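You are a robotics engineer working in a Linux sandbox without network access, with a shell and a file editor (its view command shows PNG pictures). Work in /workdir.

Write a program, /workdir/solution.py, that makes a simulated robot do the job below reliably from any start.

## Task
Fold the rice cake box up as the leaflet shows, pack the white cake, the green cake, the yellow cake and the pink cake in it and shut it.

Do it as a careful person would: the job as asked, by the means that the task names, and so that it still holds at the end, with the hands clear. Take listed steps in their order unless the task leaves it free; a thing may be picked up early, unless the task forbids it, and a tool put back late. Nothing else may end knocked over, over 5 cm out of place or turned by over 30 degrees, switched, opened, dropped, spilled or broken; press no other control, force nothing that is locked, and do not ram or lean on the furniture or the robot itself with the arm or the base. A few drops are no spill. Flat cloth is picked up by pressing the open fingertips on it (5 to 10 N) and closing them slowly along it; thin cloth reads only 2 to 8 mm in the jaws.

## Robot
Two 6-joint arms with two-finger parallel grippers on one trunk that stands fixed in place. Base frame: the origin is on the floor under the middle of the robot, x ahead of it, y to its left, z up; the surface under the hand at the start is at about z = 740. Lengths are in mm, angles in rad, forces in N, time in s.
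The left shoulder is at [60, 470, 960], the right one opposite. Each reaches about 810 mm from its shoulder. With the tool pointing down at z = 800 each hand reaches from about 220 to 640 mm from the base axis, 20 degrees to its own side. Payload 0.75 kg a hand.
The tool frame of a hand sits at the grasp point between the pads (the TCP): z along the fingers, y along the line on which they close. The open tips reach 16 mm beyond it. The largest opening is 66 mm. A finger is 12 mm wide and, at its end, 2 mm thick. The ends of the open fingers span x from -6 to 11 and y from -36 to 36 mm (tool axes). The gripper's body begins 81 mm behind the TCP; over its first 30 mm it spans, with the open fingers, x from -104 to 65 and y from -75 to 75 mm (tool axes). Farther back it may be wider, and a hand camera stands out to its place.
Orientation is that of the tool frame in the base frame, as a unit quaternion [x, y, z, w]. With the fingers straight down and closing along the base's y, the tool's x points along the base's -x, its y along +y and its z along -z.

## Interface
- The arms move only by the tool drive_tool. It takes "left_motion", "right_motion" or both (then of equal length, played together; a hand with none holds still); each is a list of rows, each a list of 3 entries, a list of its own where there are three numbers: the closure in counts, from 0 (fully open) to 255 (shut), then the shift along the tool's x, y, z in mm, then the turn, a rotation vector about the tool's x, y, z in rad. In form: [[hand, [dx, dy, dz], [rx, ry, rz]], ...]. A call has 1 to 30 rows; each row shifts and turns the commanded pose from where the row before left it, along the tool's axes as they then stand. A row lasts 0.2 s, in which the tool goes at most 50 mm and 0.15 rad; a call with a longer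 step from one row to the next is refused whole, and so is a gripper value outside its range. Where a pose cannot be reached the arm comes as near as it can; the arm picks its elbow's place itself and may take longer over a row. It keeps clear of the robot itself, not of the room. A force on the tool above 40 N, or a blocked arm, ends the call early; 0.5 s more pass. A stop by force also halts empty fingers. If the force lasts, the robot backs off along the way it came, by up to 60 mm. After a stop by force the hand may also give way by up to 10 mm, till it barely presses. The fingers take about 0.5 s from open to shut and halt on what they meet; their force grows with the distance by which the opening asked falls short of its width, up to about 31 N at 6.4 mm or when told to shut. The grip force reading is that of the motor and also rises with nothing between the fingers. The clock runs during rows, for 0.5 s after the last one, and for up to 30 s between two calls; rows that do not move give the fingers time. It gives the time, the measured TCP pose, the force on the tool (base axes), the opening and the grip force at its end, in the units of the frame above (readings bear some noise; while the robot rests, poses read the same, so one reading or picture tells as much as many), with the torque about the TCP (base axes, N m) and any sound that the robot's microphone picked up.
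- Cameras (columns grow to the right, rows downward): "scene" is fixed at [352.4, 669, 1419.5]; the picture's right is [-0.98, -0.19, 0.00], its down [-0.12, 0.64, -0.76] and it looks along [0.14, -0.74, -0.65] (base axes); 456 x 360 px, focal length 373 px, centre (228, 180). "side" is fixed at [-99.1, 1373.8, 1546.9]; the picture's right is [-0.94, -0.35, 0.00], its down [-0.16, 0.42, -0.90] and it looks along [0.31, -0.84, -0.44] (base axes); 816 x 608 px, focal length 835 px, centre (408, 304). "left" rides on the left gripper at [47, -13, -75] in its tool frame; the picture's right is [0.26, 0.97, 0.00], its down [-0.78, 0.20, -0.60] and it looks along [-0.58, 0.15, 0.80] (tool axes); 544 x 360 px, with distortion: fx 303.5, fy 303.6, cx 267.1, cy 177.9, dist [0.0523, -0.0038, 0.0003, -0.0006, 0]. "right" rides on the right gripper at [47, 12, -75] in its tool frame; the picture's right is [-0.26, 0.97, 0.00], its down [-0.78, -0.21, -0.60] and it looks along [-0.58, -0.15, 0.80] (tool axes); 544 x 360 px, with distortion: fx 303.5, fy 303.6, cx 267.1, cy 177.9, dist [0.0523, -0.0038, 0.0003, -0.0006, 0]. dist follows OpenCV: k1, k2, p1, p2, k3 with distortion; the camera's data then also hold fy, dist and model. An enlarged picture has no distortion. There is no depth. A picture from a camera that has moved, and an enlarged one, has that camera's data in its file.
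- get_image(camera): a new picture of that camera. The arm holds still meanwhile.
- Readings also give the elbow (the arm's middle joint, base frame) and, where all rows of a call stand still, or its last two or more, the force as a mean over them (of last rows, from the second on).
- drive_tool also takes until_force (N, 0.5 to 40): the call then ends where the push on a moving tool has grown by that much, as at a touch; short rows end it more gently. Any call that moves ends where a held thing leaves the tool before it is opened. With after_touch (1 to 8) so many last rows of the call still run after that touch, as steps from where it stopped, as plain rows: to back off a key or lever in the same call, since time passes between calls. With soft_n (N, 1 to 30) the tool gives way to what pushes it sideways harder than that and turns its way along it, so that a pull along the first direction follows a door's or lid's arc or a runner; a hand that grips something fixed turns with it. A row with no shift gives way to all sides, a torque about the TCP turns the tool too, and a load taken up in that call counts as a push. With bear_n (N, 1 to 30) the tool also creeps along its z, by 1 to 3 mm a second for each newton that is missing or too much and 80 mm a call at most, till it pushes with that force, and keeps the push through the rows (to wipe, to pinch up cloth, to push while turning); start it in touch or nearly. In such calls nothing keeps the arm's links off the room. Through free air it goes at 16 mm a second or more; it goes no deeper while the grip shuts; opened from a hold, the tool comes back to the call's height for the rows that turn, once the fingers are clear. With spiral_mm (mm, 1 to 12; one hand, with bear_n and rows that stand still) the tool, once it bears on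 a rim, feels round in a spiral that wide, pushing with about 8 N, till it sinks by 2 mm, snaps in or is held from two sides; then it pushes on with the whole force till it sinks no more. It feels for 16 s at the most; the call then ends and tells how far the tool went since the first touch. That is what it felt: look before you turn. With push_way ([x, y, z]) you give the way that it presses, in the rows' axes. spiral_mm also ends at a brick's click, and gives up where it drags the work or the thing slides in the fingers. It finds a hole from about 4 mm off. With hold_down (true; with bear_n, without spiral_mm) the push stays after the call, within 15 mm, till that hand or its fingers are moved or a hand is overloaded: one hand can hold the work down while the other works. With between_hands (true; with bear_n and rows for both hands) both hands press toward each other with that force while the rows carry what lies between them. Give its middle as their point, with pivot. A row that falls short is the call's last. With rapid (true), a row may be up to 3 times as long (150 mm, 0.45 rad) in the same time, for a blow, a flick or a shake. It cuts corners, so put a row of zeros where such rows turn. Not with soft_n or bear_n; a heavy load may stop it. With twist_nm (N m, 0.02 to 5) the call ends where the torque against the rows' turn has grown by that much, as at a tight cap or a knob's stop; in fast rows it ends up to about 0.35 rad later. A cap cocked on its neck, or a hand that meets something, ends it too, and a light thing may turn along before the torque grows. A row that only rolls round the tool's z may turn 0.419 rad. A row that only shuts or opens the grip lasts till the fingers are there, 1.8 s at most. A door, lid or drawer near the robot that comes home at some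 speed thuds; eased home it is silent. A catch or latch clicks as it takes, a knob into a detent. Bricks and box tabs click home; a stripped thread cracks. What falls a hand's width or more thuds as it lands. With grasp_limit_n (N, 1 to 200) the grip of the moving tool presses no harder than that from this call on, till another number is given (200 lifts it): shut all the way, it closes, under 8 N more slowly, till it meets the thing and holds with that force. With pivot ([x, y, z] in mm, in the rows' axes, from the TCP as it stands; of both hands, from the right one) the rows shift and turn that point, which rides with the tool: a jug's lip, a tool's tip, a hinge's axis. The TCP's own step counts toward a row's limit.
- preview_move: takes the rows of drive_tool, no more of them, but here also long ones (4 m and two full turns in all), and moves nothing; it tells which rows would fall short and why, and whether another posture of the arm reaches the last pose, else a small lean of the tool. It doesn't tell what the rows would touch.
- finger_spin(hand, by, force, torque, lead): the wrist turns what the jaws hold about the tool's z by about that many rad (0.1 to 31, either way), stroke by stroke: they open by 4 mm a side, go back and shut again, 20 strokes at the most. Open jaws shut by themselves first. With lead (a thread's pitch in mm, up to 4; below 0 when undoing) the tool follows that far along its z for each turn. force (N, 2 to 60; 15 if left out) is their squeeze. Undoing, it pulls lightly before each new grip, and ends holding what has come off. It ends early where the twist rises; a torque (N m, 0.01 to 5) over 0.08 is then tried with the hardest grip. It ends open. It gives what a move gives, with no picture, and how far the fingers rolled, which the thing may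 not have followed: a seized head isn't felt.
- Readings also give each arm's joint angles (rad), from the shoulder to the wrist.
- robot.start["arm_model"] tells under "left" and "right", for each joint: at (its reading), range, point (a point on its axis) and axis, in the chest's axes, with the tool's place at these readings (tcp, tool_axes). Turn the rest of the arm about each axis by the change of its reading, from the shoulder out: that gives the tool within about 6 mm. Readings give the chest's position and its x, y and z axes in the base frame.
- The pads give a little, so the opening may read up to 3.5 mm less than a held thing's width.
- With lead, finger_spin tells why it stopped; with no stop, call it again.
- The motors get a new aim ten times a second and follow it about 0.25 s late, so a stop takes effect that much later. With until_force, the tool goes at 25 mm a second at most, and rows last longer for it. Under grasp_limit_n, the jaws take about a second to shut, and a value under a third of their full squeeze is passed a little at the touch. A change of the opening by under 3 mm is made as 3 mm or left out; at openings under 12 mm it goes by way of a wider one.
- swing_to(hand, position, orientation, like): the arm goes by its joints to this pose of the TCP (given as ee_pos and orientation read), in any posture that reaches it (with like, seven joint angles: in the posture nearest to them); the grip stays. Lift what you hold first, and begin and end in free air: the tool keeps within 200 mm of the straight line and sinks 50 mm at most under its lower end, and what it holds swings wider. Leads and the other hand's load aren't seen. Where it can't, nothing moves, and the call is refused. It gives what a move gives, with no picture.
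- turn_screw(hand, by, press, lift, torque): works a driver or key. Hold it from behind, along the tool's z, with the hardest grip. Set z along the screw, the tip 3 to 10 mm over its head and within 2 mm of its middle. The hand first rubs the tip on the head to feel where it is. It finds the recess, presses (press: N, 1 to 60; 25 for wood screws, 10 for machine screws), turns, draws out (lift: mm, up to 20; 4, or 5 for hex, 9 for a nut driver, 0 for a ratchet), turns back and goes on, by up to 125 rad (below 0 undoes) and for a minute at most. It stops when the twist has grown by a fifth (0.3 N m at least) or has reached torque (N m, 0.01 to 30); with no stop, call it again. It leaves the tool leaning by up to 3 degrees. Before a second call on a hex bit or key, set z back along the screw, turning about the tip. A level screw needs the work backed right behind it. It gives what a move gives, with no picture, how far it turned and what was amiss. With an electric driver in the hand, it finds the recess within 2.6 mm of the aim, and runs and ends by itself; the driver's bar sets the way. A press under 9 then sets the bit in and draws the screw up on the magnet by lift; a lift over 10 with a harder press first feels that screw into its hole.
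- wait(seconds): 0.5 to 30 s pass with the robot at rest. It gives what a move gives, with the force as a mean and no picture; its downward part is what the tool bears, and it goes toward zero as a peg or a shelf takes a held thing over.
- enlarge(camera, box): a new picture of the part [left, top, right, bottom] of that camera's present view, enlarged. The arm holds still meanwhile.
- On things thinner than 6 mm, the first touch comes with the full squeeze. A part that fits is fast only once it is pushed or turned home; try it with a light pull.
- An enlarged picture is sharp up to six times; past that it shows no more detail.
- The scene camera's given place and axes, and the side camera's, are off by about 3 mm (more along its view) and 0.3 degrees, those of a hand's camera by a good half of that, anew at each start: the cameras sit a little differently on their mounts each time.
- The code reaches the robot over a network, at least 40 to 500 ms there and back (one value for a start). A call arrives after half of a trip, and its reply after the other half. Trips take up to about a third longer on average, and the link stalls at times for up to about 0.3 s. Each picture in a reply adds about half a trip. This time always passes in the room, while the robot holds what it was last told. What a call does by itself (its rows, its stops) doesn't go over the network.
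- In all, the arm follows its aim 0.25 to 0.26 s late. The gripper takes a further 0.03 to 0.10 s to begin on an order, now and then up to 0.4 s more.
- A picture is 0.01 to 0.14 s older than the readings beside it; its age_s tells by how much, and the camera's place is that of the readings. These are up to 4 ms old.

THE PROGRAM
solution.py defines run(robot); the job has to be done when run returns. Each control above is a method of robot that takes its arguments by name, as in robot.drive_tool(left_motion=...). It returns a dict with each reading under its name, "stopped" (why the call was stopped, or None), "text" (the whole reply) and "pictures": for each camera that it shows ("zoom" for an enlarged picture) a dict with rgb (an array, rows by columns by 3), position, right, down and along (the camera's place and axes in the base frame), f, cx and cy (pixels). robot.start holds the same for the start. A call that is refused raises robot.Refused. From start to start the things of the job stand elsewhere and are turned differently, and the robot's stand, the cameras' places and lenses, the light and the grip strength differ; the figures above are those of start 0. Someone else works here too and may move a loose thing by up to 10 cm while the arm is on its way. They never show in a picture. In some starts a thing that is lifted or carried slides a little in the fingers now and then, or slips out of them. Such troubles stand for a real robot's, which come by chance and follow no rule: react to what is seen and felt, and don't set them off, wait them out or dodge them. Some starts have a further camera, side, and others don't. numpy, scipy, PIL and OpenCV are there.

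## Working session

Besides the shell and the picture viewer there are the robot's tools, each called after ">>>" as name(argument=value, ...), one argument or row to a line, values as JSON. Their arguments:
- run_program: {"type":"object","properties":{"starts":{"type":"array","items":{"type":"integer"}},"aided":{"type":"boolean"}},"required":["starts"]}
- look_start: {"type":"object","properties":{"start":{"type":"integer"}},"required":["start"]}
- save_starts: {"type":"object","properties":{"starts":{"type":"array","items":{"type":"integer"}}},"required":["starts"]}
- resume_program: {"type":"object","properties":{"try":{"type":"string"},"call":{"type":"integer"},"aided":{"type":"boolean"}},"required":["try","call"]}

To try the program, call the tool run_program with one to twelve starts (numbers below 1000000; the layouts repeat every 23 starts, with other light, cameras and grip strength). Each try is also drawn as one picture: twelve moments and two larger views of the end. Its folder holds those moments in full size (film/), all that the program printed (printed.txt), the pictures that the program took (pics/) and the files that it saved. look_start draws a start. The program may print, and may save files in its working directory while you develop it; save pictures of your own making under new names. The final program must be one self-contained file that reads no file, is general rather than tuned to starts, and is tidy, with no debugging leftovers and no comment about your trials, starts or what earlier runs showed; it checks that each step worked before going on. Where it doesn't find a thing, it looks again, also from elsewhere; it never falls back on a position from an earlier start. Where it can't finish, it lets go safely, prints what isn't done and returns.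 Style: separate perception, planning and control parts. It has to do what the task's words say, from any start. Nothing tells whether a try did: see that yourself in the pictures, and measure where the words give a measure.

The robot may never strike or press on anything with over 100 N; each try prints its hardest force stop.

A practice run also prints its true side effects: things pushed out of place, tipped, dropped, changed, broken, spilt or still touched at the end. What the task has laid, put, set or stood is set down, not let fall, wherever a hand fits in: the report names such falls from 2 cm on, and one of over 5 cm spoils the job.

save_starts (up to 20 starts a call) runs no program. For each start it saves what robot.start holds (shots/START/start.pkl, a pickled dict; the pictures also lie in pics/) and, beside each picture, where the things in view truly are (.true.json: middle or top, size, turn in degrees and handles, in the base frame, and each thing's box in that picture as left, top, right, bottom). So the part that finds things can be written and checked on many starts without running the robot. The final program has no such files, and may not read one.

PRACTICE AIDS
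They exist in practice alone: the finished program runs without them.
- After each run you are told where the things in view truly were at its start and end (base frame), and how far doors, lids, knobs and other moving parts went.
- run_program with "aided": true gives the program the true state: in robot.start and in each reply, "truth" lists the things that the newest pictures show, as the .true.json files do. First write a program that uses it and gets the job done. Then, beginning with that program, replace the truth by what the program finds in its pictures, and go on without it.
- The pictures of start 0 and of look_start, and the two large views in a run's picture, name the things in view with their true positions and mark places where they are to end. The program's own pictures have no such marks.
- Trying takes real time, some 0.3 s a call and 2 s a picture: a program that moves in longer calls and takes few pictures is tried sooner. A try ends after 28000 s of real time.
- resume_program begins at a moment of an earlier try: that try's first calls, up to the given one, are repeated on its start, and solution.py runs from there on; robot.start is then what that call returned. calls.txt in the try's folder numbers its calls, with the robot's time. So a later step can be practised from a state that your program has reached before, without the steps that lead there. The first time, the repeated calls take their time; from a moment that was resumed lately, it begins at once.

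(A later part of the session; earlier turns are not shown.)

```bash
cd /workdir; cat src/p3_planning.py
```

```text
# ======================================================================================
# Planning: the ways to work the box, in its own frame
# ======================================================================================

Aim = namedtuple("Aim", "tip R gap load", defaults=(OPEN, np.zeros(6)))
Aim.__doc__ = "The middle between the fingertips, the tool's axes, the opening asked and the wrench to exert."


def pressing(force, at=np.zeros(3)):
    """The wrench of a downward force that acts this far from the middle between the fingertips."""
    return np.r_[-force * UP, np.cross(at, -force * UP)]


def carried(aim, T):
    R = T[:3, :3]
    return Aim(apply(T, aim.tip), R @ aim.R, aim.gap, np.r_[R @ aim.load[:3], R @ aim.load[3:]])


def shifted(aim, shift):
    return aim._replace(tip=aim.tip + shift)


def backed(aim, distance):
    return shifted(aim, -distance * aim.R[:, 2])


def flipped(R, flip):
    return R * vec(flip, flip, 1)


def aim_of(tool):
    return Aim(apply(tool, TIP), tool[:3, :3])


def tool_of(aim, flip=1):
    return frame(flipped(aim.R, flip), aim.tip - aim.R @ TIP)


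def ray(angle):
    """A direction in the u-z plane, counted from the front upwards."""
    return vec(-cosd(angle), sind(angle))


class Crease:
    """A spot on a panel's crease, the way from there to the panel's edge, and how far that is."""

    def __init__(self, panel, u, v, out, width):
        self.panel, self.hinge, self.out, self.width = panel, vec(u, v, CARD / 2), out, width

    def lift(self, angles):
        """How far the spot has risen with the panels that bear it."""
        parent = panel_frames(np.eye(4), angles)[NAMES.index(PANELS[self.panel].parent)]
        return max(0.0, apply(parent, self.hinge)[2] - CARD / 2)

    def ray(self, angle):
        return cosd(angle) * self.out + sind(angle) * UP

    def tool(self, lean):
        return axes(-self.ray(90 + lean), self.ray(lean))

    def pinch(self, angle, radius, gap):
        return Aim(self.hinge + radius * self.ray(angle), self.tool(angle - 90), gap)

    def way_in(self, angle):
        """Over the standing panel, close to its edge, and round it."""
        return [self.pinch(angle, radius, 42.0) for radius in (82, 59, 26)]


def creases():
    spots = {"front": Crease("front", -78.3, 10, -U, 49.3), "flap": Crease("flap", 283.5, 0, U, 40.8)}
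    for sign, word in ((1, "left"), (-1, "right")):
        side, ear, wing = word + " side", word + " back ear", word + " wing"
        spots[side] = Crease(side, 5, sign * 86.5, sign * V, 49.3)
        spots[ear] = Crease(ear, 78.2, sign * 108, U, 56.3)
        spots[ear + "'s root"] = Crease(side, 94, sign * 86.5, sign * V, 47.5)
        spots[wing] = Crease(wing, 221, sign * 82, sign * V, 41.6)
    return spots


CREASES = creases()


class Way:
    """One way of doing a task. keys holds some aims of each hand that it uses, from its approach on.

    It suits the box's headings within these bounds, and its work no nearer to the shoulder than this.
    sweep holds points that the card passes through meanwhile. Of two ways, that of less effort is liked.
    """

    flips = bends = (1, -1)
    headings, nearest, effort = (-np.inf, np.inf), 0.0, 0.0
    keys, sweep = {}, np.zeros((0, 3))


class Straddle(Way):
    """One finger stands on the card beside a crease while the other raises the panel by its edge.

    A fingertip barely holds on an edge that lies on the table. That will do for an ear, whose raised
    edge then gives a hold on its side. The panels of a floating lid are hooked from below instead.
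    """

    SPLAY, HOOK = 4.5, 14.0
    nearest = 300.0

    @classmethod
    def ways(cls, spot, angles):
        crease = CREASES[spot]
        return [cls(hand, crease, angles[crease.panel], crease.lift(angles)) for hand in HANDS]

    def __init__(self, hand, crease, angle, lift):
        self.crease, self.angle, self.lift, width = crease, angle, lift, crease.width
        self.hooked = angle < 12 and lift > 5 and PANELS[crease.panel].parent == "lid"
        self.flat = angle < 9 and not self.hooked
        angle = self.HOOK if self.hooked else angle
        self.depth = min(16, 60 - width) if self.flat else min(width + 2, 61 - width * cosd(angle))
        self.span = self.depth + width * cosd(angle) - 7 * self.hooked
        self.edge = max(width * sind(angle), 4)
        self.level = -3.1 if angle < 30 else 0.0
        self.wide = np.clip(self.depth - 10, 0, 10) * crease.out
        if crease.panel.endswith("side"):
            self.sweep = np.array([(u, crease.hinge[1], width) for u in (-138, 134)])
        stages = ((-self.HOOK if self.hooked else -4, 66), (12, 58), (25, 45), (38, 30))
        self.keys = {hand: [self.over(lift + max(62, self.edge + 28))] + [self.aim(*stage, OPEN) for stage in stages]}

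    def aim(self, lean, span, gap, press=0.0, share=1.0):
        """The hand leaning about its standing finger, which takes the press as far as share says."""
        half = span / 2 * self.crease.ray(lean)
        stand = self.crease.hinge - self.depth * self.crease.out + (CARD / 2 + 2.6 * sind(max(lean, 0))) * UP
        return Aim(stand + half, self.crease.tool(lean), gap, pressing(press, -(0.4 if lean < 0 else share) * half))

    def over(self, height):
        return shifted(self.aim(self.level, OPEN, OPEN), height * UP + self.wide)

    def hook(self, lean, span, height=1.0):
        """The hand leaning outward, with its outer fingertip this high above the table."""
        return shifted(self.aim(-lean, span, span), (height + span * sind(lean) - CARD) * UP - 2 * self.crease.out)

    def limit(self, lean):
        """The fold at which the panel's edge meets the standing finger."""
        face = lean + self.SPLAY
        sine = (self.depth * cosd(face) - CARD / 2 * sind(face) - 1.2) / self.crease.width
        return 90 + face + np.degrees(np.arcsin(np.clip(sine, -1, 1)))

    def gap_at(self, fold, lean):
        return (self.depth * sind(fold) + CARD / 2 * (1 + cosd(fold))) / sind(fold - lean)

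    def fold_at(self, gap, lean):
        out, up = gap * cosd(lean) - self.depth, CARD / 2 + gap * sind(lean)
        by_tip = np.degrees(np.arctan2(up, out) + np.arcsin(min(1, CARD / 2 / np.hypot(out, up))))
        if by_tip > 90 + lean + self.SPLAY:
            return min(by_tip, self.limit(lean))
        cosine = (gap - self.depth * cosd(lean)) / self.crease.width
        return lean + self.SPLAY + np.degrees(np.arccos(np.clip(cosine, -1, 1)))


def front_is_up(angles):
    """Whether the inner wall stands upright inside the front wall."""
    return angles["front"] > 80 and angles["front"] + angles["top"] + angles["inner"] > 255


def spring_back(fold):
    """Where a panel comes to rest after this fold."""
    return max(0.0, 0.61 * (fold - 17))


class EarRoll(Way):
    """The hand pinches an ear from above and rolls it round its crease."""

    @classmethod
    def ways(cls, name, angles):
        return [cls(hand, name, angles) for hand in HANDS]

    def __init__(self, hand, name, angles):
        ear, side = PANELS[name], 1 if name.startswith("left") else -1
        wall = panel_frames(np.eye(4), angles)[NAMES.index(ear.parent)]
        self.hinge = apply(wall, ear.pivot + side * 116.5 * V)
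        self.up, self.out, self.inward = side * wall[:3, 1], np.sign(ear.pivot[0]) * wall[:3, 0], wall[:3, 2]
        self.angle = angles[name]
        self.keys = {hand: [self.aim(self.angle, 36.0, 48)] + [self.aim(a) for a in np.linspace(self.angle, 165, 5)]}

    def aim(self, angle, gap=0.0, height=0.0):
        along, across = (cosd(a) * self.out + sind(a) * self.inward for a in (angle, angle + 90))
        return Aim(self.hinge + 45 * along + height * self.up, axes(-self.up, across), gap)


def front_edge(angles, tilt=0.0):
    """The free edge of the three front panels in the u-z plane, with the front of the box tilted up."""
    tilted = about(turn(V, tilt), vec(81.5, 0, 0))
    return apply(panel_frames(tilted, angles)[NAMES.index("inner")], (-187.5, 0, CARD / 2))[::2]


class FrontWork(Way):
    """The left hand holds the box by its left wall while the right works on the three front panels."""

    flips, headings = (1,), (10, 55)
    WALL = CREASES["left side"]
    FOOT, TOP, INNER = vec(-81.8, 1.5), vec(-81.8, 50.5), vec(-74.7, 50.5)

    @classmethod
    def ways(cls, angles):
        return [cls(angles)]

    def hold(self, tilt):
        """The left hand's aim with the front of the box raised by this angle."""
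        return carried(self.WALL.pinch(90, 26, 0.0), about(turn(V, tilt), vec(81.5, 0, 0)))

    @staticmethod
    def jaws(point, lean, gap, finger, pitch, v):
        """The right hand with the tip of its front (-1) or back (+1) finger at this point of the u-z plane."""
        across = vec(cosd(lean), 0, sind(lean))
        along = vec(sind(lean), 0, -cosd(lean)) * cosd(pitch) + V * sind(pitch)
        tip = vec(point[0], v, point[1] + 5.5 * sind(pitch))
        return Aim(tip - finger * gap / 2 * across, axes(along, -across), gap)


class FrontCurl(FrontWork):
    """The front finger slips under the panels' edge while the box is tilted, and goes round their creases."""

    SAG, HOOK = 7.0, 33.0
    sweep = np.array([(u, v, z) for u, z in ((-181, 50), (-172, 85)) for v in (-82, 82)], float)

    def __init__(self, angles):
        self.way_in = self.WALL.way_in(angles["left side"])
        self.tilt = np.clip((80 - front_edge(angles)[1]) / 4, 0, 20)
        edge = front_edge({**angles, "front": angles["front"] - self.SAG * self.tilt / 20}, self.tilt)
        slope = np.clip(angles["front"] + angles["top"] + angles["inner"] + self.tilt, 54, 90)
        points = [edge + 14 * ray(slope - 90) + along * ray(slope) for along in (22, -12, -38)]
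        self.hooking = [self.lifter(point, self.HOOK, OPEN) for point in points]
        self.curling = self.round_creases(np.degrees(np.arctan2(points[-1][1], self.FOOT[0] - points[-1][0])) + 6)
        self.leaving = [self.lifter(point) for point in ((-48, 64), (-58, 76), (-76, 86), (-100, 96), (-110, 125))]
        self.keys = {"left": self.way_in + [self.hold(0), self.hold(self.tilt)],
                     "right": self.hooking + self.curling[::-4] + self.leaving[4:]}

    def lifter(self, point, lean=24.0, gap=46.0):
        return self.jaws(point, lean, gap, -1, np.interp(point[0], (-150, -50), (17, 38)), -65)

    def round_creases(self, beyond):
        """The path round the three creases, one after the other, from this angle on."""
        rising = [(38, 86, 31, 62), (50, 83, 28, 56), (60, 80, 26, 50), (70, 77), (78, 77), (86, 77), (94, 77)]
        over = [(120, 31, 0), (135, 33, 1), (150, 36, 2), (165, 38, 4), (178, 38, 6)]
        return ([self.lifter(self.FOOT + r * ray(a), *hand) for a, r, *hand in rising if a > beyond]
                + [self.lifter(self.TOP + r * ray(a))._replace(load=pressing(press)) for a, r, press in over])


class FrontTuck(FrontWork):
    """The back finger pushes the curled panels over and down; then the jaws clamp the double wall."""

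    def __init__(self, angles):
        self.way_in = self.WALL.way_in(angles["left side"])
        stages = (((-145, 118), 22, 26), ((-145, 72), 22, 26), ((-110, 74), 23, 42), ((-82, 77), 25, 54),
                  ((-58, 75), 25, 60), ((-44, 64), 25, 62))
        self.entering = [self.tucker(*stage) for stage in stages] + [self.tucking(180, 22, 0, slack=7)]
        self.keys = {"left": self.way_in + [self.hold(0)],
                     "right": [*self.entering[:3], self.entering[4], self.clamp(0), backed(self.clamp(-2), 70)]}

    def tucker(self, point, lean, gap, press=0.0):
        return self.jaws(point + vec(3, 0), lean, gap, 1, 21, -45)._replace(load=pressing(press))

    def tucking(self, angle, lean, press, slack=2):
        """The back finger on the inner wall at this angle, the front finger just outside the front wall."""
        point = self.INNER + 39 * ray(angle) + CARD / 2 * ray(angle - 90)
        return self.tucker(point, lean, (point[0] + 83.3 + slack) / cosd(lean), press)

    def clamp(self, lean, press=0.0):
        return self.tucker((-70, 15), lean, 13.0, press)._replace(gap=0.0)


class TipBack(Way):
    """A hand takes the front wall and tips the empty box onto its back, which creases the back wall."""

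    WALL = CREASES["front"]

    @classmethod
    def ways(cls, angles):
        return [cls(hand) for hand in HANDS]

    def __init__(self, hand):
        self.way_in = self.WALL.way_in(90)
        self.keys = {hand: self.way_in + [self.aim(angle) for angle in (25, 50, 75, 97)]}

    def aim(self, angle, press=0.0):
        tipped = about(turn(V, max(angle - 92, 0)), vec(130.7, 0, 0)) @ about(turn(V, min(angle, 92)), vec(81.5, 0, 1.5))
        return carried(self.WALL.pinch(90, 26, 0.0), tipped)._replace(load=pressing(press))


class Slide(Way):
    """A hand moves the box along a route: by a wall, or else by pressing the base, which does not turn it."""

    @staticmethod
    def walls(angles):
        if front_is_up(angles):
            return ["front"]
        return [wall for wall in ("left side", "right side") if angles[wall] >= 70]

    @classmethod
    def ways(cls, moves, angles):
        return [cls(hand, wall, angles, moves) for hand in HANDS for wall in cls.walls(angles) or [None]]

    def __init__(self, hand, wall, angles, moves):
        self.wall, on_base = wall, Aim(vec(10, 0, CARD), axes(-UP, V))
        self.way_in = CREASES[wall].way_in(angles[wall]) if wall else [shifted(on_base, z * UP) for z in (80, 12, 0)]
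        self.keys = {hand: self.way_in + [carried(self.way_in[-1], move) for move in moves]
                     + [carried(self.way_in[0], moves[-1])]}


GRIP_HEIGHT = 13.0
SLOTS = np.array([(38, 34.5), (-24, 34.5), (38, -34.5), (-24, -34.5)])


def nearest_slot(place):
    return int(np.linalg.norm(SLOTS - place, axis=1).argmin())


def free_slot(taken):
    """The next slot that is empty, moved away from any of the cakes at these places that crowds it."""
    slot = np.delete(SLOTS, [nearest_slot(place) for place in taken], axis=0)[0]
    for place in taken:
        apart, wanted = slot - place, SLOTS[0] - SLOTS[3]
        axis = int(np.argmax(np.abs(apart) / wanted))
        slot[axis] += np.sign(apart[axis]) * max(0, wanted[axis] - 2 - abs(apart[axis]))
    return np.clip(slot, (-33, -45), (45, 45))


def cake_grip(centre, yaw, pitch):
    """Open jaws round a cake whose underside has this middle, leaning forward by pitch."""
    ahead = vec(cosd(yaw), sind(yaw), 0)
    return Aim(centre + GRIP_HEIGHT * UP, axes(ahead * sind(pitch) - UP * cosd(pitch), np.cross(UP, ahead)))


class Pick(Way):
    """The right hand takes a cake by two opposite faces; the aims are in the cake's frame."""

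    flips = bends = (1,)
    PITCHES = 6, 13, 20, 27, 34, 41

    def __init__(self, yaw, pitch):
        self.pitch, self.grip = pitch, cake_grip(np.zeros(3), yaw, pitch)
        self.keys = {"right": [backed(self.grip, 70), self.grip, shifted(self.grip, 50 * UP)]}


class Place(Way):
    """The right hand sets a cake into its slot, leaning no more than the front wall allows."""

    flips = bends = (1,)

    @classmethod
    def ways(cls, slot, picks, angles):
        """The ways that lean about as much as one of these picks, so that the cake comes down nearly level."""
        ways = [cls(slot, pitch, min(picks, key=lambda pick: abs(pick.pitch - pitch))) for pitch in (13, 20, 27, 33)]
        return [way for way in ways if abs(way.pitch - way.pick.pitch) <= 14]

    def __init__(self, slot, pitch, pick):
        self.slot, self.pitch, self.pick = slot, pitch, pick
        self.effort = abs(pitch - 20) / 4 + abs(pitch - pick.pitch) / 2
        self.keys = {"right": [self.aim(66), self.aim(0)]}

    def aim(self, height):
        return cake_grip(vec(*self.slot, CARD + height), 0, self.pitch)._replace(gap=0.0)


class Closing(Way):
    """The left hand folds the lid forward from behind; the right stops the box, then tucks the flap in."""

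    flips, headings = (1,), (45, 75)
    PITCH = 50.0

    @classmethod
    def ways(cls, angles):
        return [cls(angles["back"], angles["lid"])]

    def __init__(self, back, lid):
        self.back, self.lid = back, lid
        start = self.corner(back, lid)
        self.over, self.behind = self.pusher(start + vec(40, 90)), self.pusher(start + vec(28, 0))
        self.keys = {
            "left": [self.over, self.behind, self.raising()[-2], self.on_lid(70, 22, 44), self.on_lid(90, 84, 50),
                     self.away()[-1]],
            "right": [self.tucker(point) for point in ((-110, 100), (-87, 36), (-80, 125), (-50, 55), (-120, 150))],
        }

    @staticmethod
    def lid_point(back, lid, radius, off=CARD / 2):
        """The point of the lid's outer face at this distance from its crease, in the u-z plane."""
        turned = 180 - back - lid
        return vec(81.5, CARD / 2) + 49.2 * ray(180 - back) + radius * ray(turned) + off * ray(turned + 90)

    def flap_point(self, lid, flap, radius):
        turned = 90 - lid - flap
        return self.lid_point(90, lid, 152.8, 0) + radius * ray(turned) + CARD / 2 * ray(turned + 90)

    def corner(self, back, lid=0.0):
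        """Where the upper finger's tip is while the finger's back bears the lid's far crease."""
        return self.lid_point(back, lid, 152.8) - 28 * ray(180 - self.PITCH - 24)

    def pusher(self, point, press=0.0):
        """The open left hand with the tip of its upper finger at this point of the u-z plane."""
        across = vec(-sind(self.PITCH), 0, cosd(self.PITCH))
        along = vec(-cosd(self.PITCH), 0, -sind(self.PITCH)) * cosd(25) - V * sind(25)
        return Aim(vec(point[0], 0, point[1]) - OPEN / 2 * across, axes(along, -across), OPEN, pressing(press))

    @staticmethod
    def tucker(point, press=0.0):
        return Aim(vec(point[0], 0, point[1]), axes(vec(cosd(30), 0, -sind(30)), V), OPEN, pressing(press))

    def on_lid(self, back, lid, radius, press=0.0):
        return self.pusher(self.lid_point(back, lid, radius), press)

    def raising(self):
        stages = np.linspace((self.back, self.lid), (75, 0), 5)
        return [self.pusher(self.corner(*stage)) for stage in stages] + [self.on_lid(68, 22, 120)]

    def away(self):
        return [self.pusher(self.lid_point(90, 84, 50) + shift) for shift in ((25, 25), (100, 120))]


# ======================================================================================
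# Planning: postures, room to work in, and free moves
# ======================================================================================

Posture = namedtuple("Posture", "flip bend")
Plan = namedtuple("Plan", "margin index way postures")
TYPICAL = {**dict.fromkeys(HINGES, 0.0), "left side": 80, "right side": 80, "left wing": 60, "right wing": 60,
           "flap": 25, "back": 8}
FINGERTIP_BALLS = np.array([(0, y, 12, 4) for y in (-34, 0, 34)], float)
CAKE_BALLS = np.array([(x, y, 14, 16) for x in (-12, 12) for y in (-12, 12)], float)


def viewpoint(mount, eye, target):
    """The aim at which a hand's camera is at eye and looks at target."""
    along = unit(target - eye)
    right = unit(np.cross(along, UP))
    return aim_of(frame(np.column_stack([right, np.cross(along, right), along]), eye) @ inverse(mount))


def ball_centres(tcp, R, balls):
    return tcp[..., None, :] + balls[:, :3] @ np.swapaxes(R, -1, -2)


class Planner:
    """Judges aims by their margin: the least of the reach, joint travel and clearance to spare."""

    ENOUGH, COMFORT, AMPLE = 6.0, 10.0, 22.0
    GRID, HEADINGS = vec(14, 14, 6), (-30, 85)

    def __init__(self, tracker, room):
        self.tracker, self.room = tracker, room

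    def reach(self, hand, aims, frames, posture):
        """The margin of these aims in each of the frames, and the joint angles in degrees."""
        arm, R = self.tracker.arms[hand], frames[:, None, :3, :3]
        tools = np.array([tool_of(aim, posture.flip) for aim in aims])
        tcp, R = (R @ tools[:, :3, 3:])[..., 0] + frames[:, None, :3, 3], R @ tools[:, :3, :3]
        q, spare, forearm = arm.solve(tcp, R, posture.bend)
        q = np.degrees(np.unwrap(wrap(q - self.tracker.state[Tracker.OFFSET[hand]]), axis=1))
        low, high = np.degrees(arm.limits.T)
        travel = (np.minimum(q - low, high - q) - vec(4, 2, 4, 6, 5, 6)) * vec(2, 3, 2, 2, 2, 2)
        margin = np.minimum.reduce([travel.min(axis=2), 2 * (spare - 3), 2 * (np.abs(q[..., 4]) - 11)]).min(axis=1)
        near = margin > -10
        balls = ball_centres(tcp[near], R[near], HAND_BALLS)
        clear = self.room.clearance(balls) - HAND_BALLS[:, 3]
        clear[..., 4:] = np.minimum(clear[..., 4:], balls[..., 4:, 2] - TABLE - HAND_BALLS[4:, 3])
        clear = np.minimum(clear, np.linalg.norm(balls[..., :2] - arm.shoulder[:2], axis=-1) - 135)
        clear = np.minimum(clear.min(axis=2), self.room.clearance(forearm[near]) - 40).min(axis=1, initial=self.AMPLE)
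        margin[near] = np.minimum(margin[near], clear)
        return margin, q

    def suits(self, way, frames):
        """The margin to the way's own bounds, to the card striking something and to the wrists crossing."""
        heading = np.degrees(np.arctan2(frames[:, 1, 0], frames[:, 0, 0]))
        spare = [2 * (heading - way.headings[0]), 2 * (way.headings[1] - heading)]
        spare += [self.room.clearance(frames[:, :3, :3] @ point + frames[:, :3, 3]) - 12 for point in way.sweep]
        for hand, aims in way.keys.items():
            work = frames[:, :2, :3] @ aims[1].tip + frames[:, :2, 3]
            spare.append((np.linalg.norm(work - self.tracker.arms[hand].shoulder[:2], axis=1) - way.nearest) / 2)
        if len(way.keys) == 2:
            left, right = ([backed(aim, 216).tip for aim in way.keys[hand]] @ frames[:, 1, :3].T for hand in HANDS)
            spare.append(left.min(axis=0) - right.max(axis=0) - 37)
        return np.min(spare, axis=0) + self.ENOUGH

    def leeway(self, frames):
        """The margin of the box itself, as it is now folded, to the things round it."""
        outline = edge_points(panel_frames(np.eye(4), self.tracker.angles))[::4]
        points = outline @ np.swapaxes(frames[:, :3, :3], 1, 2) + frames[:, None, :3, 3]
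        return self.room.clearance(points).min(axis=1) - 8

    def margins(self, ways, frames):
        """The margin of the best way in each of the frames."""
        def best(way, hand, part):
            return np.max([self.reach(hand, way.keys[hand], part, Posture(flip, bend))[0]
                           for flip in way.flips for bend in way.bends], axis=0)

        return np.concatenate([
            np.max([np.min([best(way, hand, part) for hand in way.keys] + [self.suits(way, part)], axis=0)
                    for way in ways], axis=0)
            for part in np.array_split(frames, len(frames) // 2000 + 1)])

    def choose(self, ways, T):
        """The best of the ways in this frame, with a posture for each of its hands."""
        plans = []
        for index, way in enumerate(ways):
            margin, strain, postures = self.suits(way, T[None])[0], way.effort, {}
            for hand, aims in way.keys.items():
                options = []
                for posture in itertools.starmap(Posture, itertools.product(way.flips, way.bends)):
                    spare, q = self.reach(hand, aims, T[None], posture)
                    cost = np.abs(q[0]).mean(axis=0) @ vec(0, 0, 0, 0.02, 0, 0.01) + 4 * (posture.bend < 0)
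                    options.append((spare[0] - cost, spare[0], cost, posture))
                _, spare, cost, postures[hand] = max(options)
                margin, strain = min(margin, spare), strain + cost
            plans.append((margin - strain, Plan(margin, index, way, postures)))
        return max(plans, key=lambda plan: plan[0])[1]

    def free_places(self, fineness):
        """A grid of places round the present one, the steps that it takes to slide the box to each, and its leeway."""
        here = place_of(self.tracker.box)
        places = here + self.GRID / fineness * (np.moveaxis(np.indices((47, 47, 51)), 0, -1) - (23, 23, 25))
        shoulders = np.array([arm.shoulder[:2] for arm in self.tracker.arms.values()])
        stretch = np.linalg.norm(places[..., None, :2] - shoulders, axis=-1).min(axis=-1)
        balance = places[..., 0] + np.minimum(0, 80 * cosd(places[..., 2]))
        start = 23, 23, 25
        free = (stretch <= max(560, stretch[start])) & (balance >= min(250, balance[start]))
        low, high = self.HEADINGS if Slide.walls(self.tracker.angles) else (here[2], here[2])
        free &= (places[..., 2] >= min(low, here[2])) & (places[..., 2] <= max(high, here[2]))
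        leeway = np.zeros(free.shape)
        for k in range(free.shape[2]):
            leeway[:, :, k][free[:, :, k]] = self.leeway(on_table(*places[:, :, k][free[:, :, k]].T))
        free &= leeway >= min(4, leeway[start] - 1)
        steps, front = np.full(free.shape, np.inf), np.zeros(free.shape, bool)
        front[start] = True
        for count in itertools.count():
            steps[front] = count
            front = ndimage.maximum_filter(front, 3) & free & np.isinf(steps)
            if not front.any():
                return places, steps, leeway

    def route(self, agenda, fineness):
        """Places to slide the box through, to where the first task and as many as may be of the next can be done."""
        places, steps, leeway = self.free_places(fineness)
        cells = np.argwhere(np.isfinite(steps))
        frames, leeway = on_table(*places[tuple(cells.T)].T), leeway[tuple(cells.T)]
        score, open_to = -0.6 / fineness * steps[tuple(cells.T)], np.arange(len(cells))
        for count, ways in enumerate(agenda):
            margin = np.minimum(self.margins(ways, frames[open_to]), leeway[open_to])
            good = margin >= (self.COMFORT if count else min(self.COMFORT, margin.max() - 2))
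            open_to = open_to[good]
            score[open_to] += (8 + np.minimum(margin[good], 18)) * 0.85 ** count if count else 1000 + 2 * margin[good]
            if not good.any():
                break
        goal, start = cells[score.argmax()], np.argwhere(steps == 0)[0]
        path, length = [goal], int(steps[tuple(goal)])
        for count in range(length - 1, -1, -1):
            options = np.argwhere(steps == count)
            options = options[np.abs(options - path[-1]).max(axis=1) <= 1]
            path.append(options[np.linalg.norm(options - start - (goal - start) * count / length, axis=1).argmin()])
        route = places[tuple(np.array(path[::-1]).T)]
        route[1:-1] = (route[:-2] + route[1:-1] + route[2:]) / 3
        return route

    def passage(self, hand, start, goal, laden):
        """Tool frames from one set of joint readings to another, raised over whatever lies between."""
        count = int(np.abs(goal - start).max() / 0.08) + 2
        tools = np.array([self.tracker.tool(hand, q) for q in np.linspace(start, goal, count)])
        balls = np.vstack([HAND_BALLS, CAKE_BALLS if laden else FINGERTIP_BALLS])
        lifts = np.arange(0, 200, 6.0)
        points = ball_centres(tools[:, :3, 3], tools[:, :3, :3], balls) + lifts[:, None, None, None] * UP
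        box = cKDTree(face_points(self.tracker.frames)).query(points, distance_upper_bound=60)[0]
        clear = (np.minimum.reduce([box, self.room.clearance(points), points[..., 2] - TABLE]) - balls[:, 3]).min(axis=2)
        blocked = clear < np.minimum(12, clear.max(axis=0) - 1)
        raised = tools.copy()
        raised[:, 2, 3] += ndimage.maximum_filter1d(((lifts + 6)[:, None] * blocked).max(axis=0), 3)
        return [*raised, tools[-1]]

    def view(self, hand, mount, target, azimuth, elevation, distance):
        """The aim that shows the target to the hand's camera from there, its margin and its joint angles."""
        ahead = turn(UP, azimuth) @ unit((target - self.tracker.arms[hand].shoulder) * vec(1, 1, 0))
        aim = viewpoint(mount, target + distance * (sind(elevation) * UP - cosd(elevation) * ahead), target)
        margin, q = self.reach(hand, [aim], np.eye(4)[None], Posture(1, 1))
        return aim, margin[0], np.radians(q[0, 0])

    def view_from_above(self, hand, mount, target, azimuth):
        """The aim for a steep view of the target, from as near to this side as the arm allows."""
        options = []
        for aside, elevation in itertools.product(range(-30, 31, 15), range(35, 86, 10)):
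            aim, margin, _ = self.view(hand, mount, target, azimuth + aside, elevation, 290 / sind(elevation))
            options.append((min(margin, 18) - abs(aside) / 6 - abs(elevation - 65) / 5, aim))
        return max(options, key=lambda option: option[0])[1]

    def tour(self, hand, mount, start, count):
        """High views of the blank from postures that differ as much as may be."""
        side, views = 1 if hand == "left" else -1, []
        for u, *where in itertools.product((-80, 50, 180), range(-60, 61, 30), (42, 60, 78), (290, 370)):
            aim, margin, q = self.view(hand, mount, apply(self.tracker.box, u * U), *where)
            x, y, z = aim.tip
            if margin > 14 and z > TABLE + 150 and 260 < x < 480 and side * (y - 90) > -90 and y < 430:
                views.append((q, aim))
        postures, chosen = [start], []
        while views and len(chosen) < count:
            novelty = [min(np.linalg.norm((q - seen) * vec(2, 2, 2, 1, 1, 0.6)) for seen in postures) for q, _ in views]
            q, aim = views.pop(int(np.argmax(novelty)))
            postures.append(q)
            chosen.append(aim)
        return chosen
```

```bash
cd /workdir; cat src/p4_control.py
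```

```text
# ======================================================================================
# Control
# ======================================================================================

STIFFNESS = vec(43, 265, 227, 10, 37, 10) * 1000
FRICTION = vec(5, 11, 10, 4, 3, 6) / 1000
FULL_SQUEEZE, FIRM, SHOULDER = 200, 11.0, 1
Servo = namedtuple("Servo", "q lead command gap load")


class Stopped(Exception):
    """A move that ended early."""


class Link:
    """The robot's controls and its latest readings."""

    def __init__(self, robot):
        self.robot, self.reading, self.clicks = robot, robot.start, 0

    def call(self, name, **arguments):
        reply = getattr(self.robot, name)(**arguments)
        if "left_ee_pos" in reply:
            self.reading = reply
        self.clicks += sum(line.count("click") for line in reply["text"].splitlines() if line.startswith("heard"))
        return reply

    def joints(self, hand):
        return np.array(self.reading[hand + "_joint angles"])[JOINTS]

    def pose(self, hand):
        return frame(Rotation.from_quat(self.reading[hand + "_orientation"]).as_matrix(), self.reading[hand + "_ee_pos"])


def capped(v, length):
    return v * min(1, length / (np.linalg.norm(v) + 1e-9))


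def between(a, b, share):
    R = a.R @ rotation(rotvec_of(a.R.T @ b.R) * share)
    return Aim(a.tip + (b.tip - a.tip) * share, R, a.gap + (b.gap - a.gap) * share, a.load + (b.load - a.load) * share)


class Hand:
    """One arm. Its aims are given in the frame of its work and hold for where the tool truly is.

    The joints are soft, so the command leads the aim by the joints' friction, their sag, and as
    much as they yield under the load that the aim asks for. In a firm press the shoulder's friction
    is not led, as that would make the press swing.
    """

    def __init__(self, name, link, tracker):
        self.name, self.link, self.tracker, self.arm = name, link, tracker, tracker.arms[name]
        self.frame, self.flip, self.sag = np.eye(4), 1, np.zeros(6)
        self.servo = self.at_rest(OPEN)

    def at_rest(self, gap):
        """The servo after a stop, when the measured pose has become the commanded one."""
        return Servo(self.link.joints(self.name), np.zeros(6), self.link.pose(self.name), gap, np.zeros(6))

    @property
    def gap(self):
        return self.link.reading[self.name + "_finger_gap"]

    @property
    def squeeze(self):
        return self.link.reading[self.name + "_grip_force"]

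    @property
    def force(self):
        return np.array(self.link.reading[self.name + "_wrist_force"])

    @property
    def tool(self):
        return self.tracker.tool(self.name, self.link.joints(self.name))

    def in_work(self, tool, gap, load=np.zeros(6)):
        return carried(Aim(apply(tool, TIP), flipped(tool[:3, :3], self.flip), gap, load), inverse(self.frame))

    @property
    def aim(self):
        return self.in_work(self.tracker.tool(self.name, self.servo.q), self.servo.gap, self.servo.load)

    def readings(self, aim, bend=None):
        tool = self.frame @ tool_of(aim, self.flip)
        return self.tracker.readings(self.name, tool, bend or (1 if self.servo.q[4] >= 0 else -1))

    def rows_for(self, a, b, step, spin, ramp):
        """How many rows it takes from one aim to the next."""
        joints = np.abs(self.readings(b) - self.readings(a)).max()
        return int(np.ceil(max(np.linalg.norm(b.tip - a.tip) / step, np.linalg.norm(rotvec_of(a.R.T @ b.R)) / spin,
                               np.linalg.norm((b.load - a.load)[:3]) / ramp, min(8, joints / 0.22), 1) - 1e-3))

    def row(self, servo, aim, steady):
        """The row that takes the servo on to this aim, and the servo after it."""
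        q, load = self.readings(aim), carried(aim, self.frame).load
        lead = servo.lead if steady else np.clip(servo.lead + 3 * (q - servo.q), -FRICTION, FRICTION)
        if -load[2] > FIRM:
            lead = lead * (np.arange(6) != SHOULDER)
        tool, points, directions = self.arm.chain(q + self.tracker.state[Tracker.OFFSET[self.name]])
        torque = np.cross(directions, apply(tool, TIP) - points) @ load[:3] + directions @ load[3:]
        move = inverse(servo.command) @ self.arm.forward(q + lead - self.sag + torque / STIFFNESS)
        shift, spin = capped(move[:3, 3], 49.5), capped(rotvec_of(move[:3, :3]), 0.149)
        closure = int(round(np.clip(255 * (1 - aim.gap / OPEN), 0, 255)))
        return ([closure, shift.tolist(), spin.tolist()],
                Servo(q, lead, servo.command @ frame(rotation(spin), shift), aim.gap, load))

    def go(self, *aims, **options):
        drive({self: aims}, **options)

    def ask(self, gap):
        """Makes the next move ask for this opening from its first row on."""
        self.servo = self.servo._replace(gap=gap)

    def grip(self, gap, rows=3, **options):
        self.ask(gap)
        self.go(self.aim, hold=rows - 1, **options)

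    def pinch(self, way_in):
        """Comes down round a standing panel and takes it."""
        self.go(way_in[-2], learn=0.8)
        self.go(way_in[-1], step=15, learn=0.6)
        self.grip(0.0, grasp_limit_n=FULL_SQUEEZE)

    def release(self, gap=40.0, distance=60.0):
        """Stops pressing, lets go, and draws the fingers back along themselves."""
        self.servo = self.servo._replace(load=np.zeros(6))
        self.grip(max(gap, self.servo.gap), 2)
        self.go(backed(self.aim, distance), learn=0.6, grasp_limit_n=FULL_SQUEEZE)

    def drag(self, path):
        """Bears on the card under the fingertips and takes it along the path."""
        pulls = 3.5 * unit(np.diff([aim.tip for aim in path], axis=0))
        self.go(*path[:1] * 7, *[aim._replace(load=np.r_[pull, 0, 0, 0]) for aim, pull in zip(path[1:], pulls)],
                step=21, ramp=8, hold=1, bear_n=8)
        self.servo = self.at_rest(self.servo.gap)

    def swing(self, q):
        tool = self.arm.forward(q)
        self.link.call("swing_to", hand=self.name, position=tool[:3, 3].tolist(), like=np.insert(q, 2, 0).tolist(),
                       orientation=Rotation.from_matrix(tool[:3, :3]).as_quat().tolist())
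        self.servo = self.at_rest(self.servo.gap)


def subdivide(paths, step, spin, ramp):
    """The paths in rows of equal count, no row going or turning or pressing on by more than is given."""
    rows, last = {hand: [] for hand in paths}, {hand: hand.aim for hand in paths}
    for aims in zip(*paths.values()):
        aims = dict(zip(paths, aims))
        count = max(hand.rows_for(last[hand], aim, step, spin, ramp) for hand, aim in aims.items())
        for hand, aim in aims.items():
            rows[hand] += [between(last[hand], aim, (i + 1) / count) for i in range(count)]
        last = aims
    return rows


def drive(paths, step=30.0, spin=0.12, ramp=2.5, hold=0, learn=0.0, steady=False, laden=False, **options):
    """Takes one hand or both through their aims; raises Stopped where they are kept from it.

    learn is the share of the joints' final error that counts as sag from then on. The card leaving
    the fingers ends the move only if it is laden.
    """
    pending = {hand: aims + aims[-1:] * hold for hand, aims in subdivide(paths, step, spin, ramp).items()}
    link = next(iter(paths)).link
    while all(pending.values()):
        motions = {}
        for hand, aims in pending.items():
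            rows = motions[hand.name + "_motion"] = []
            for aim in aims[:30]:
                row, hand.servo = hand.row(hand.servo, aim, steady)
                rows.append(row)
        reply = link.call("drive_tool", **motions, **options)
        done, stop = len(rows), reply["stopped"] or ("out of reach" if "out of reach" in reply["text"] else None)
        if stop:
            for hand in paths:
                hand.servo = hand.at_rest(hand.servo.gap if "held thing left" in stop else min(hand.gap, hand.servo.gap))
            row = re.search(r"row (\d+)", stop)
            if laden or "held thing left" not in stop or not row:
                raise Stopped(stop)
            done = max(int(row.group(1)) - 1, 1)
        pending = {hand: aims[done:] for hand, aims in pending.items()}
    for hand in paths:
        hand.sag = np.clip(hand.sag + learn * (link.joints(hand.name) - hand.servo.q), -0.08, 0.08)


class Stroke:
    """Plays a Straddle. The squeeze is kept up by asking for a narrower opening at every push."""

    NARROWER = 3.3

    def __init__(self, hand, way, ease):
        self.hand, self.way, self.lean, self.ask = hand, way, way.level, OPEN
        self.wanted = self.press = max(16.0, (28.0 if way.angle < 45 else 23.0) - ease)

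    def seat(self):
        hand, way = self.hand, self.way
        if way.hooked:
            span = way.span
            hand.go(shifted(way.hook(way.HOOK, OPEN, way.lift + 10), way.wide), learn=0.8)
            hand.go(shifted(way.hook(way.HOOK, OPEN, 5), way.wide), step=12, learn=0.8)
            hand.go(shifted(way.hook(way.HOOK, OPEN), way.wide / 2), way.hook(way.HOOK, span + 6), step=4, hold=1)
            hand.ask(span)
            hand.go(*[way.hook(lean, span + more)._replace(gap=span) for lean, more in ((10, 4), (7, 1), (3, 0))],
                    step=4, grasp_limit_n=7)
        else:
            span = OPEN
            hand.go(way.over(way.lift + way.edge + 10), learn=0.8)
            hand.go(way.over(max(way.edge - 12, 8)), shifted(way.aim(way.level, span, span), 8 * UP), step=15, learn=0.8)
        hand.go(way.aim(way.level, span, span), way.aim(way.level, span, span, self.press), step=4, ramp=5)

    def push(self, lean, span, ask, squeeze, share=1.0, wait=1, **options):
        self.lean, self.ask = lean, ask
        self.hand.ask(ask)
        aim = self.way.aim(lean, span, ask, self.press, share)
        self.hand.go(*[self.hand.aim] * wait, aim, spin=0.149, ramp=12, grasp_limit_n=squeeze, **options)

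    def follow(self, lean, span, squeeze):
        """A push on a panel that gives way freely: arm and fingers move in step."""
        self.lean, self.ask, start = lean, span, self.hand.aim
        aim = self.way.aim(lean, span, span, self.press)
        self.hand.go(*[between(start, aim, share) for share in (1 / 3, 2 / 3, 1)], ramp=12, grasp_limit_n=squeeze)

    def regulate(self, most):
        change = np.clip(min(most, self.wanted) - self.hand.force[2], -6, 2)
        self.press = np.clip(self.press + change, FIRM + 1, self.wanted + 2)

    def pry(self):
        """Lifts the edge of a panel that lies on the table; gives the fold reached."""
        hand, span = self.hand, self.way.span
        self.ask = span - 5
        for count, lean in enumerate((-4, -3, -2.2, -1.5)):
            self.push(lean, span + 1, self.ask - self.NARROWER, 7, wait=0, hold=2 if count else 4, steady=True)
            if hand.gap < span + 1.5:
                break
        for count, lean in enumerate((12, 22, 30, 38)):
            self.regulate(np.interp(lean, (15, 36), (27, 22)))
            gap = hand.gap
            self.push(lean, gap - 0.7, self.ask - self.NARROWER, 7, wait=2 if count else 0)
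            if hand.squeeze < 1.5 and hand.gap < gap - 3.5:
                return lean + 4.0
        return 50.0

    def fold(self, target):
        """Folds a raised panel over towards the standing finger; gives the fold reached."""
        hand, way = self.hand, self.way
        most = next((lean for lean in range(26, 38) if way.limit(lean) >= target + 6), 38)
        goal = way.gap_at(min(target, way.limit(most)), most)
        self.push(way.level, way.span - (3 if way.angle > 40 else 0), way.span - 7, 7, wait=0, hold=3)
        first, stalls = hand.gap, 0
        for _ in range(14):
            gap = hand.gap
            slack, ask = gap - self.ask < 2.5, max(goal - 1.5, min(self.ask - self.NARROWER, gap - 10))
            self.regulate(20)
            lean, squeeze = min(most, self.lean + 9), 7 if gap > first - 16 else 13
            if slack:
                self.follow(lean, ask, squeeze)
            else:
                self.push(lean, gap - 2, ask, squeeze)
            stalls = stalls + 1 if self.lean >= most and gap - hand.gap < 1.5 else 0
            if self.lean >= most and (hand.gap < goal + 0.5 or stalls >= 2):
                break
        if way.depth > 36 and 115 < way.fold_at(hand.gap, self.lean) < target - 6:
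            self.bear_down(target)
        return way.fold_at(hand.gap, self.lean)

    def bear_down(self, target):
        """Rolls the load from the standing finger over to the one that lies on the panel."""
        hand, way = self.hand, self.way
        for lean, share in zip(np.linspace(self.lean, 20, 4)[1:], (0.2, -0.5, -1.0)):
            self.push(lean, hand.gap - 1, max(way.gap_at(target, 20) - 2, hand.gap - 7), 13, share, hold=1)

    def leave(self):
        """Lets the panel spring back while the standing finger still holds the box, then comes away."""
        hand, way = self.hand, self.way
        hand.ask(hand.gap)
        hand.go(way.aim(self.lean, OPEN, OPEN, min(self.press, 18)), step=6, ramp=12, grasp_limit_n=FULL_SQUEEZE)
        path = [shifted(way.aim(lean, OPEN, OPEN), 6 * UP) for lean in np.linspace(self.lean, 0, 6)]
        hand.go(*path, way.over(way.lift + way.crease.width + 24), spin=0.149, ramp=20)
```

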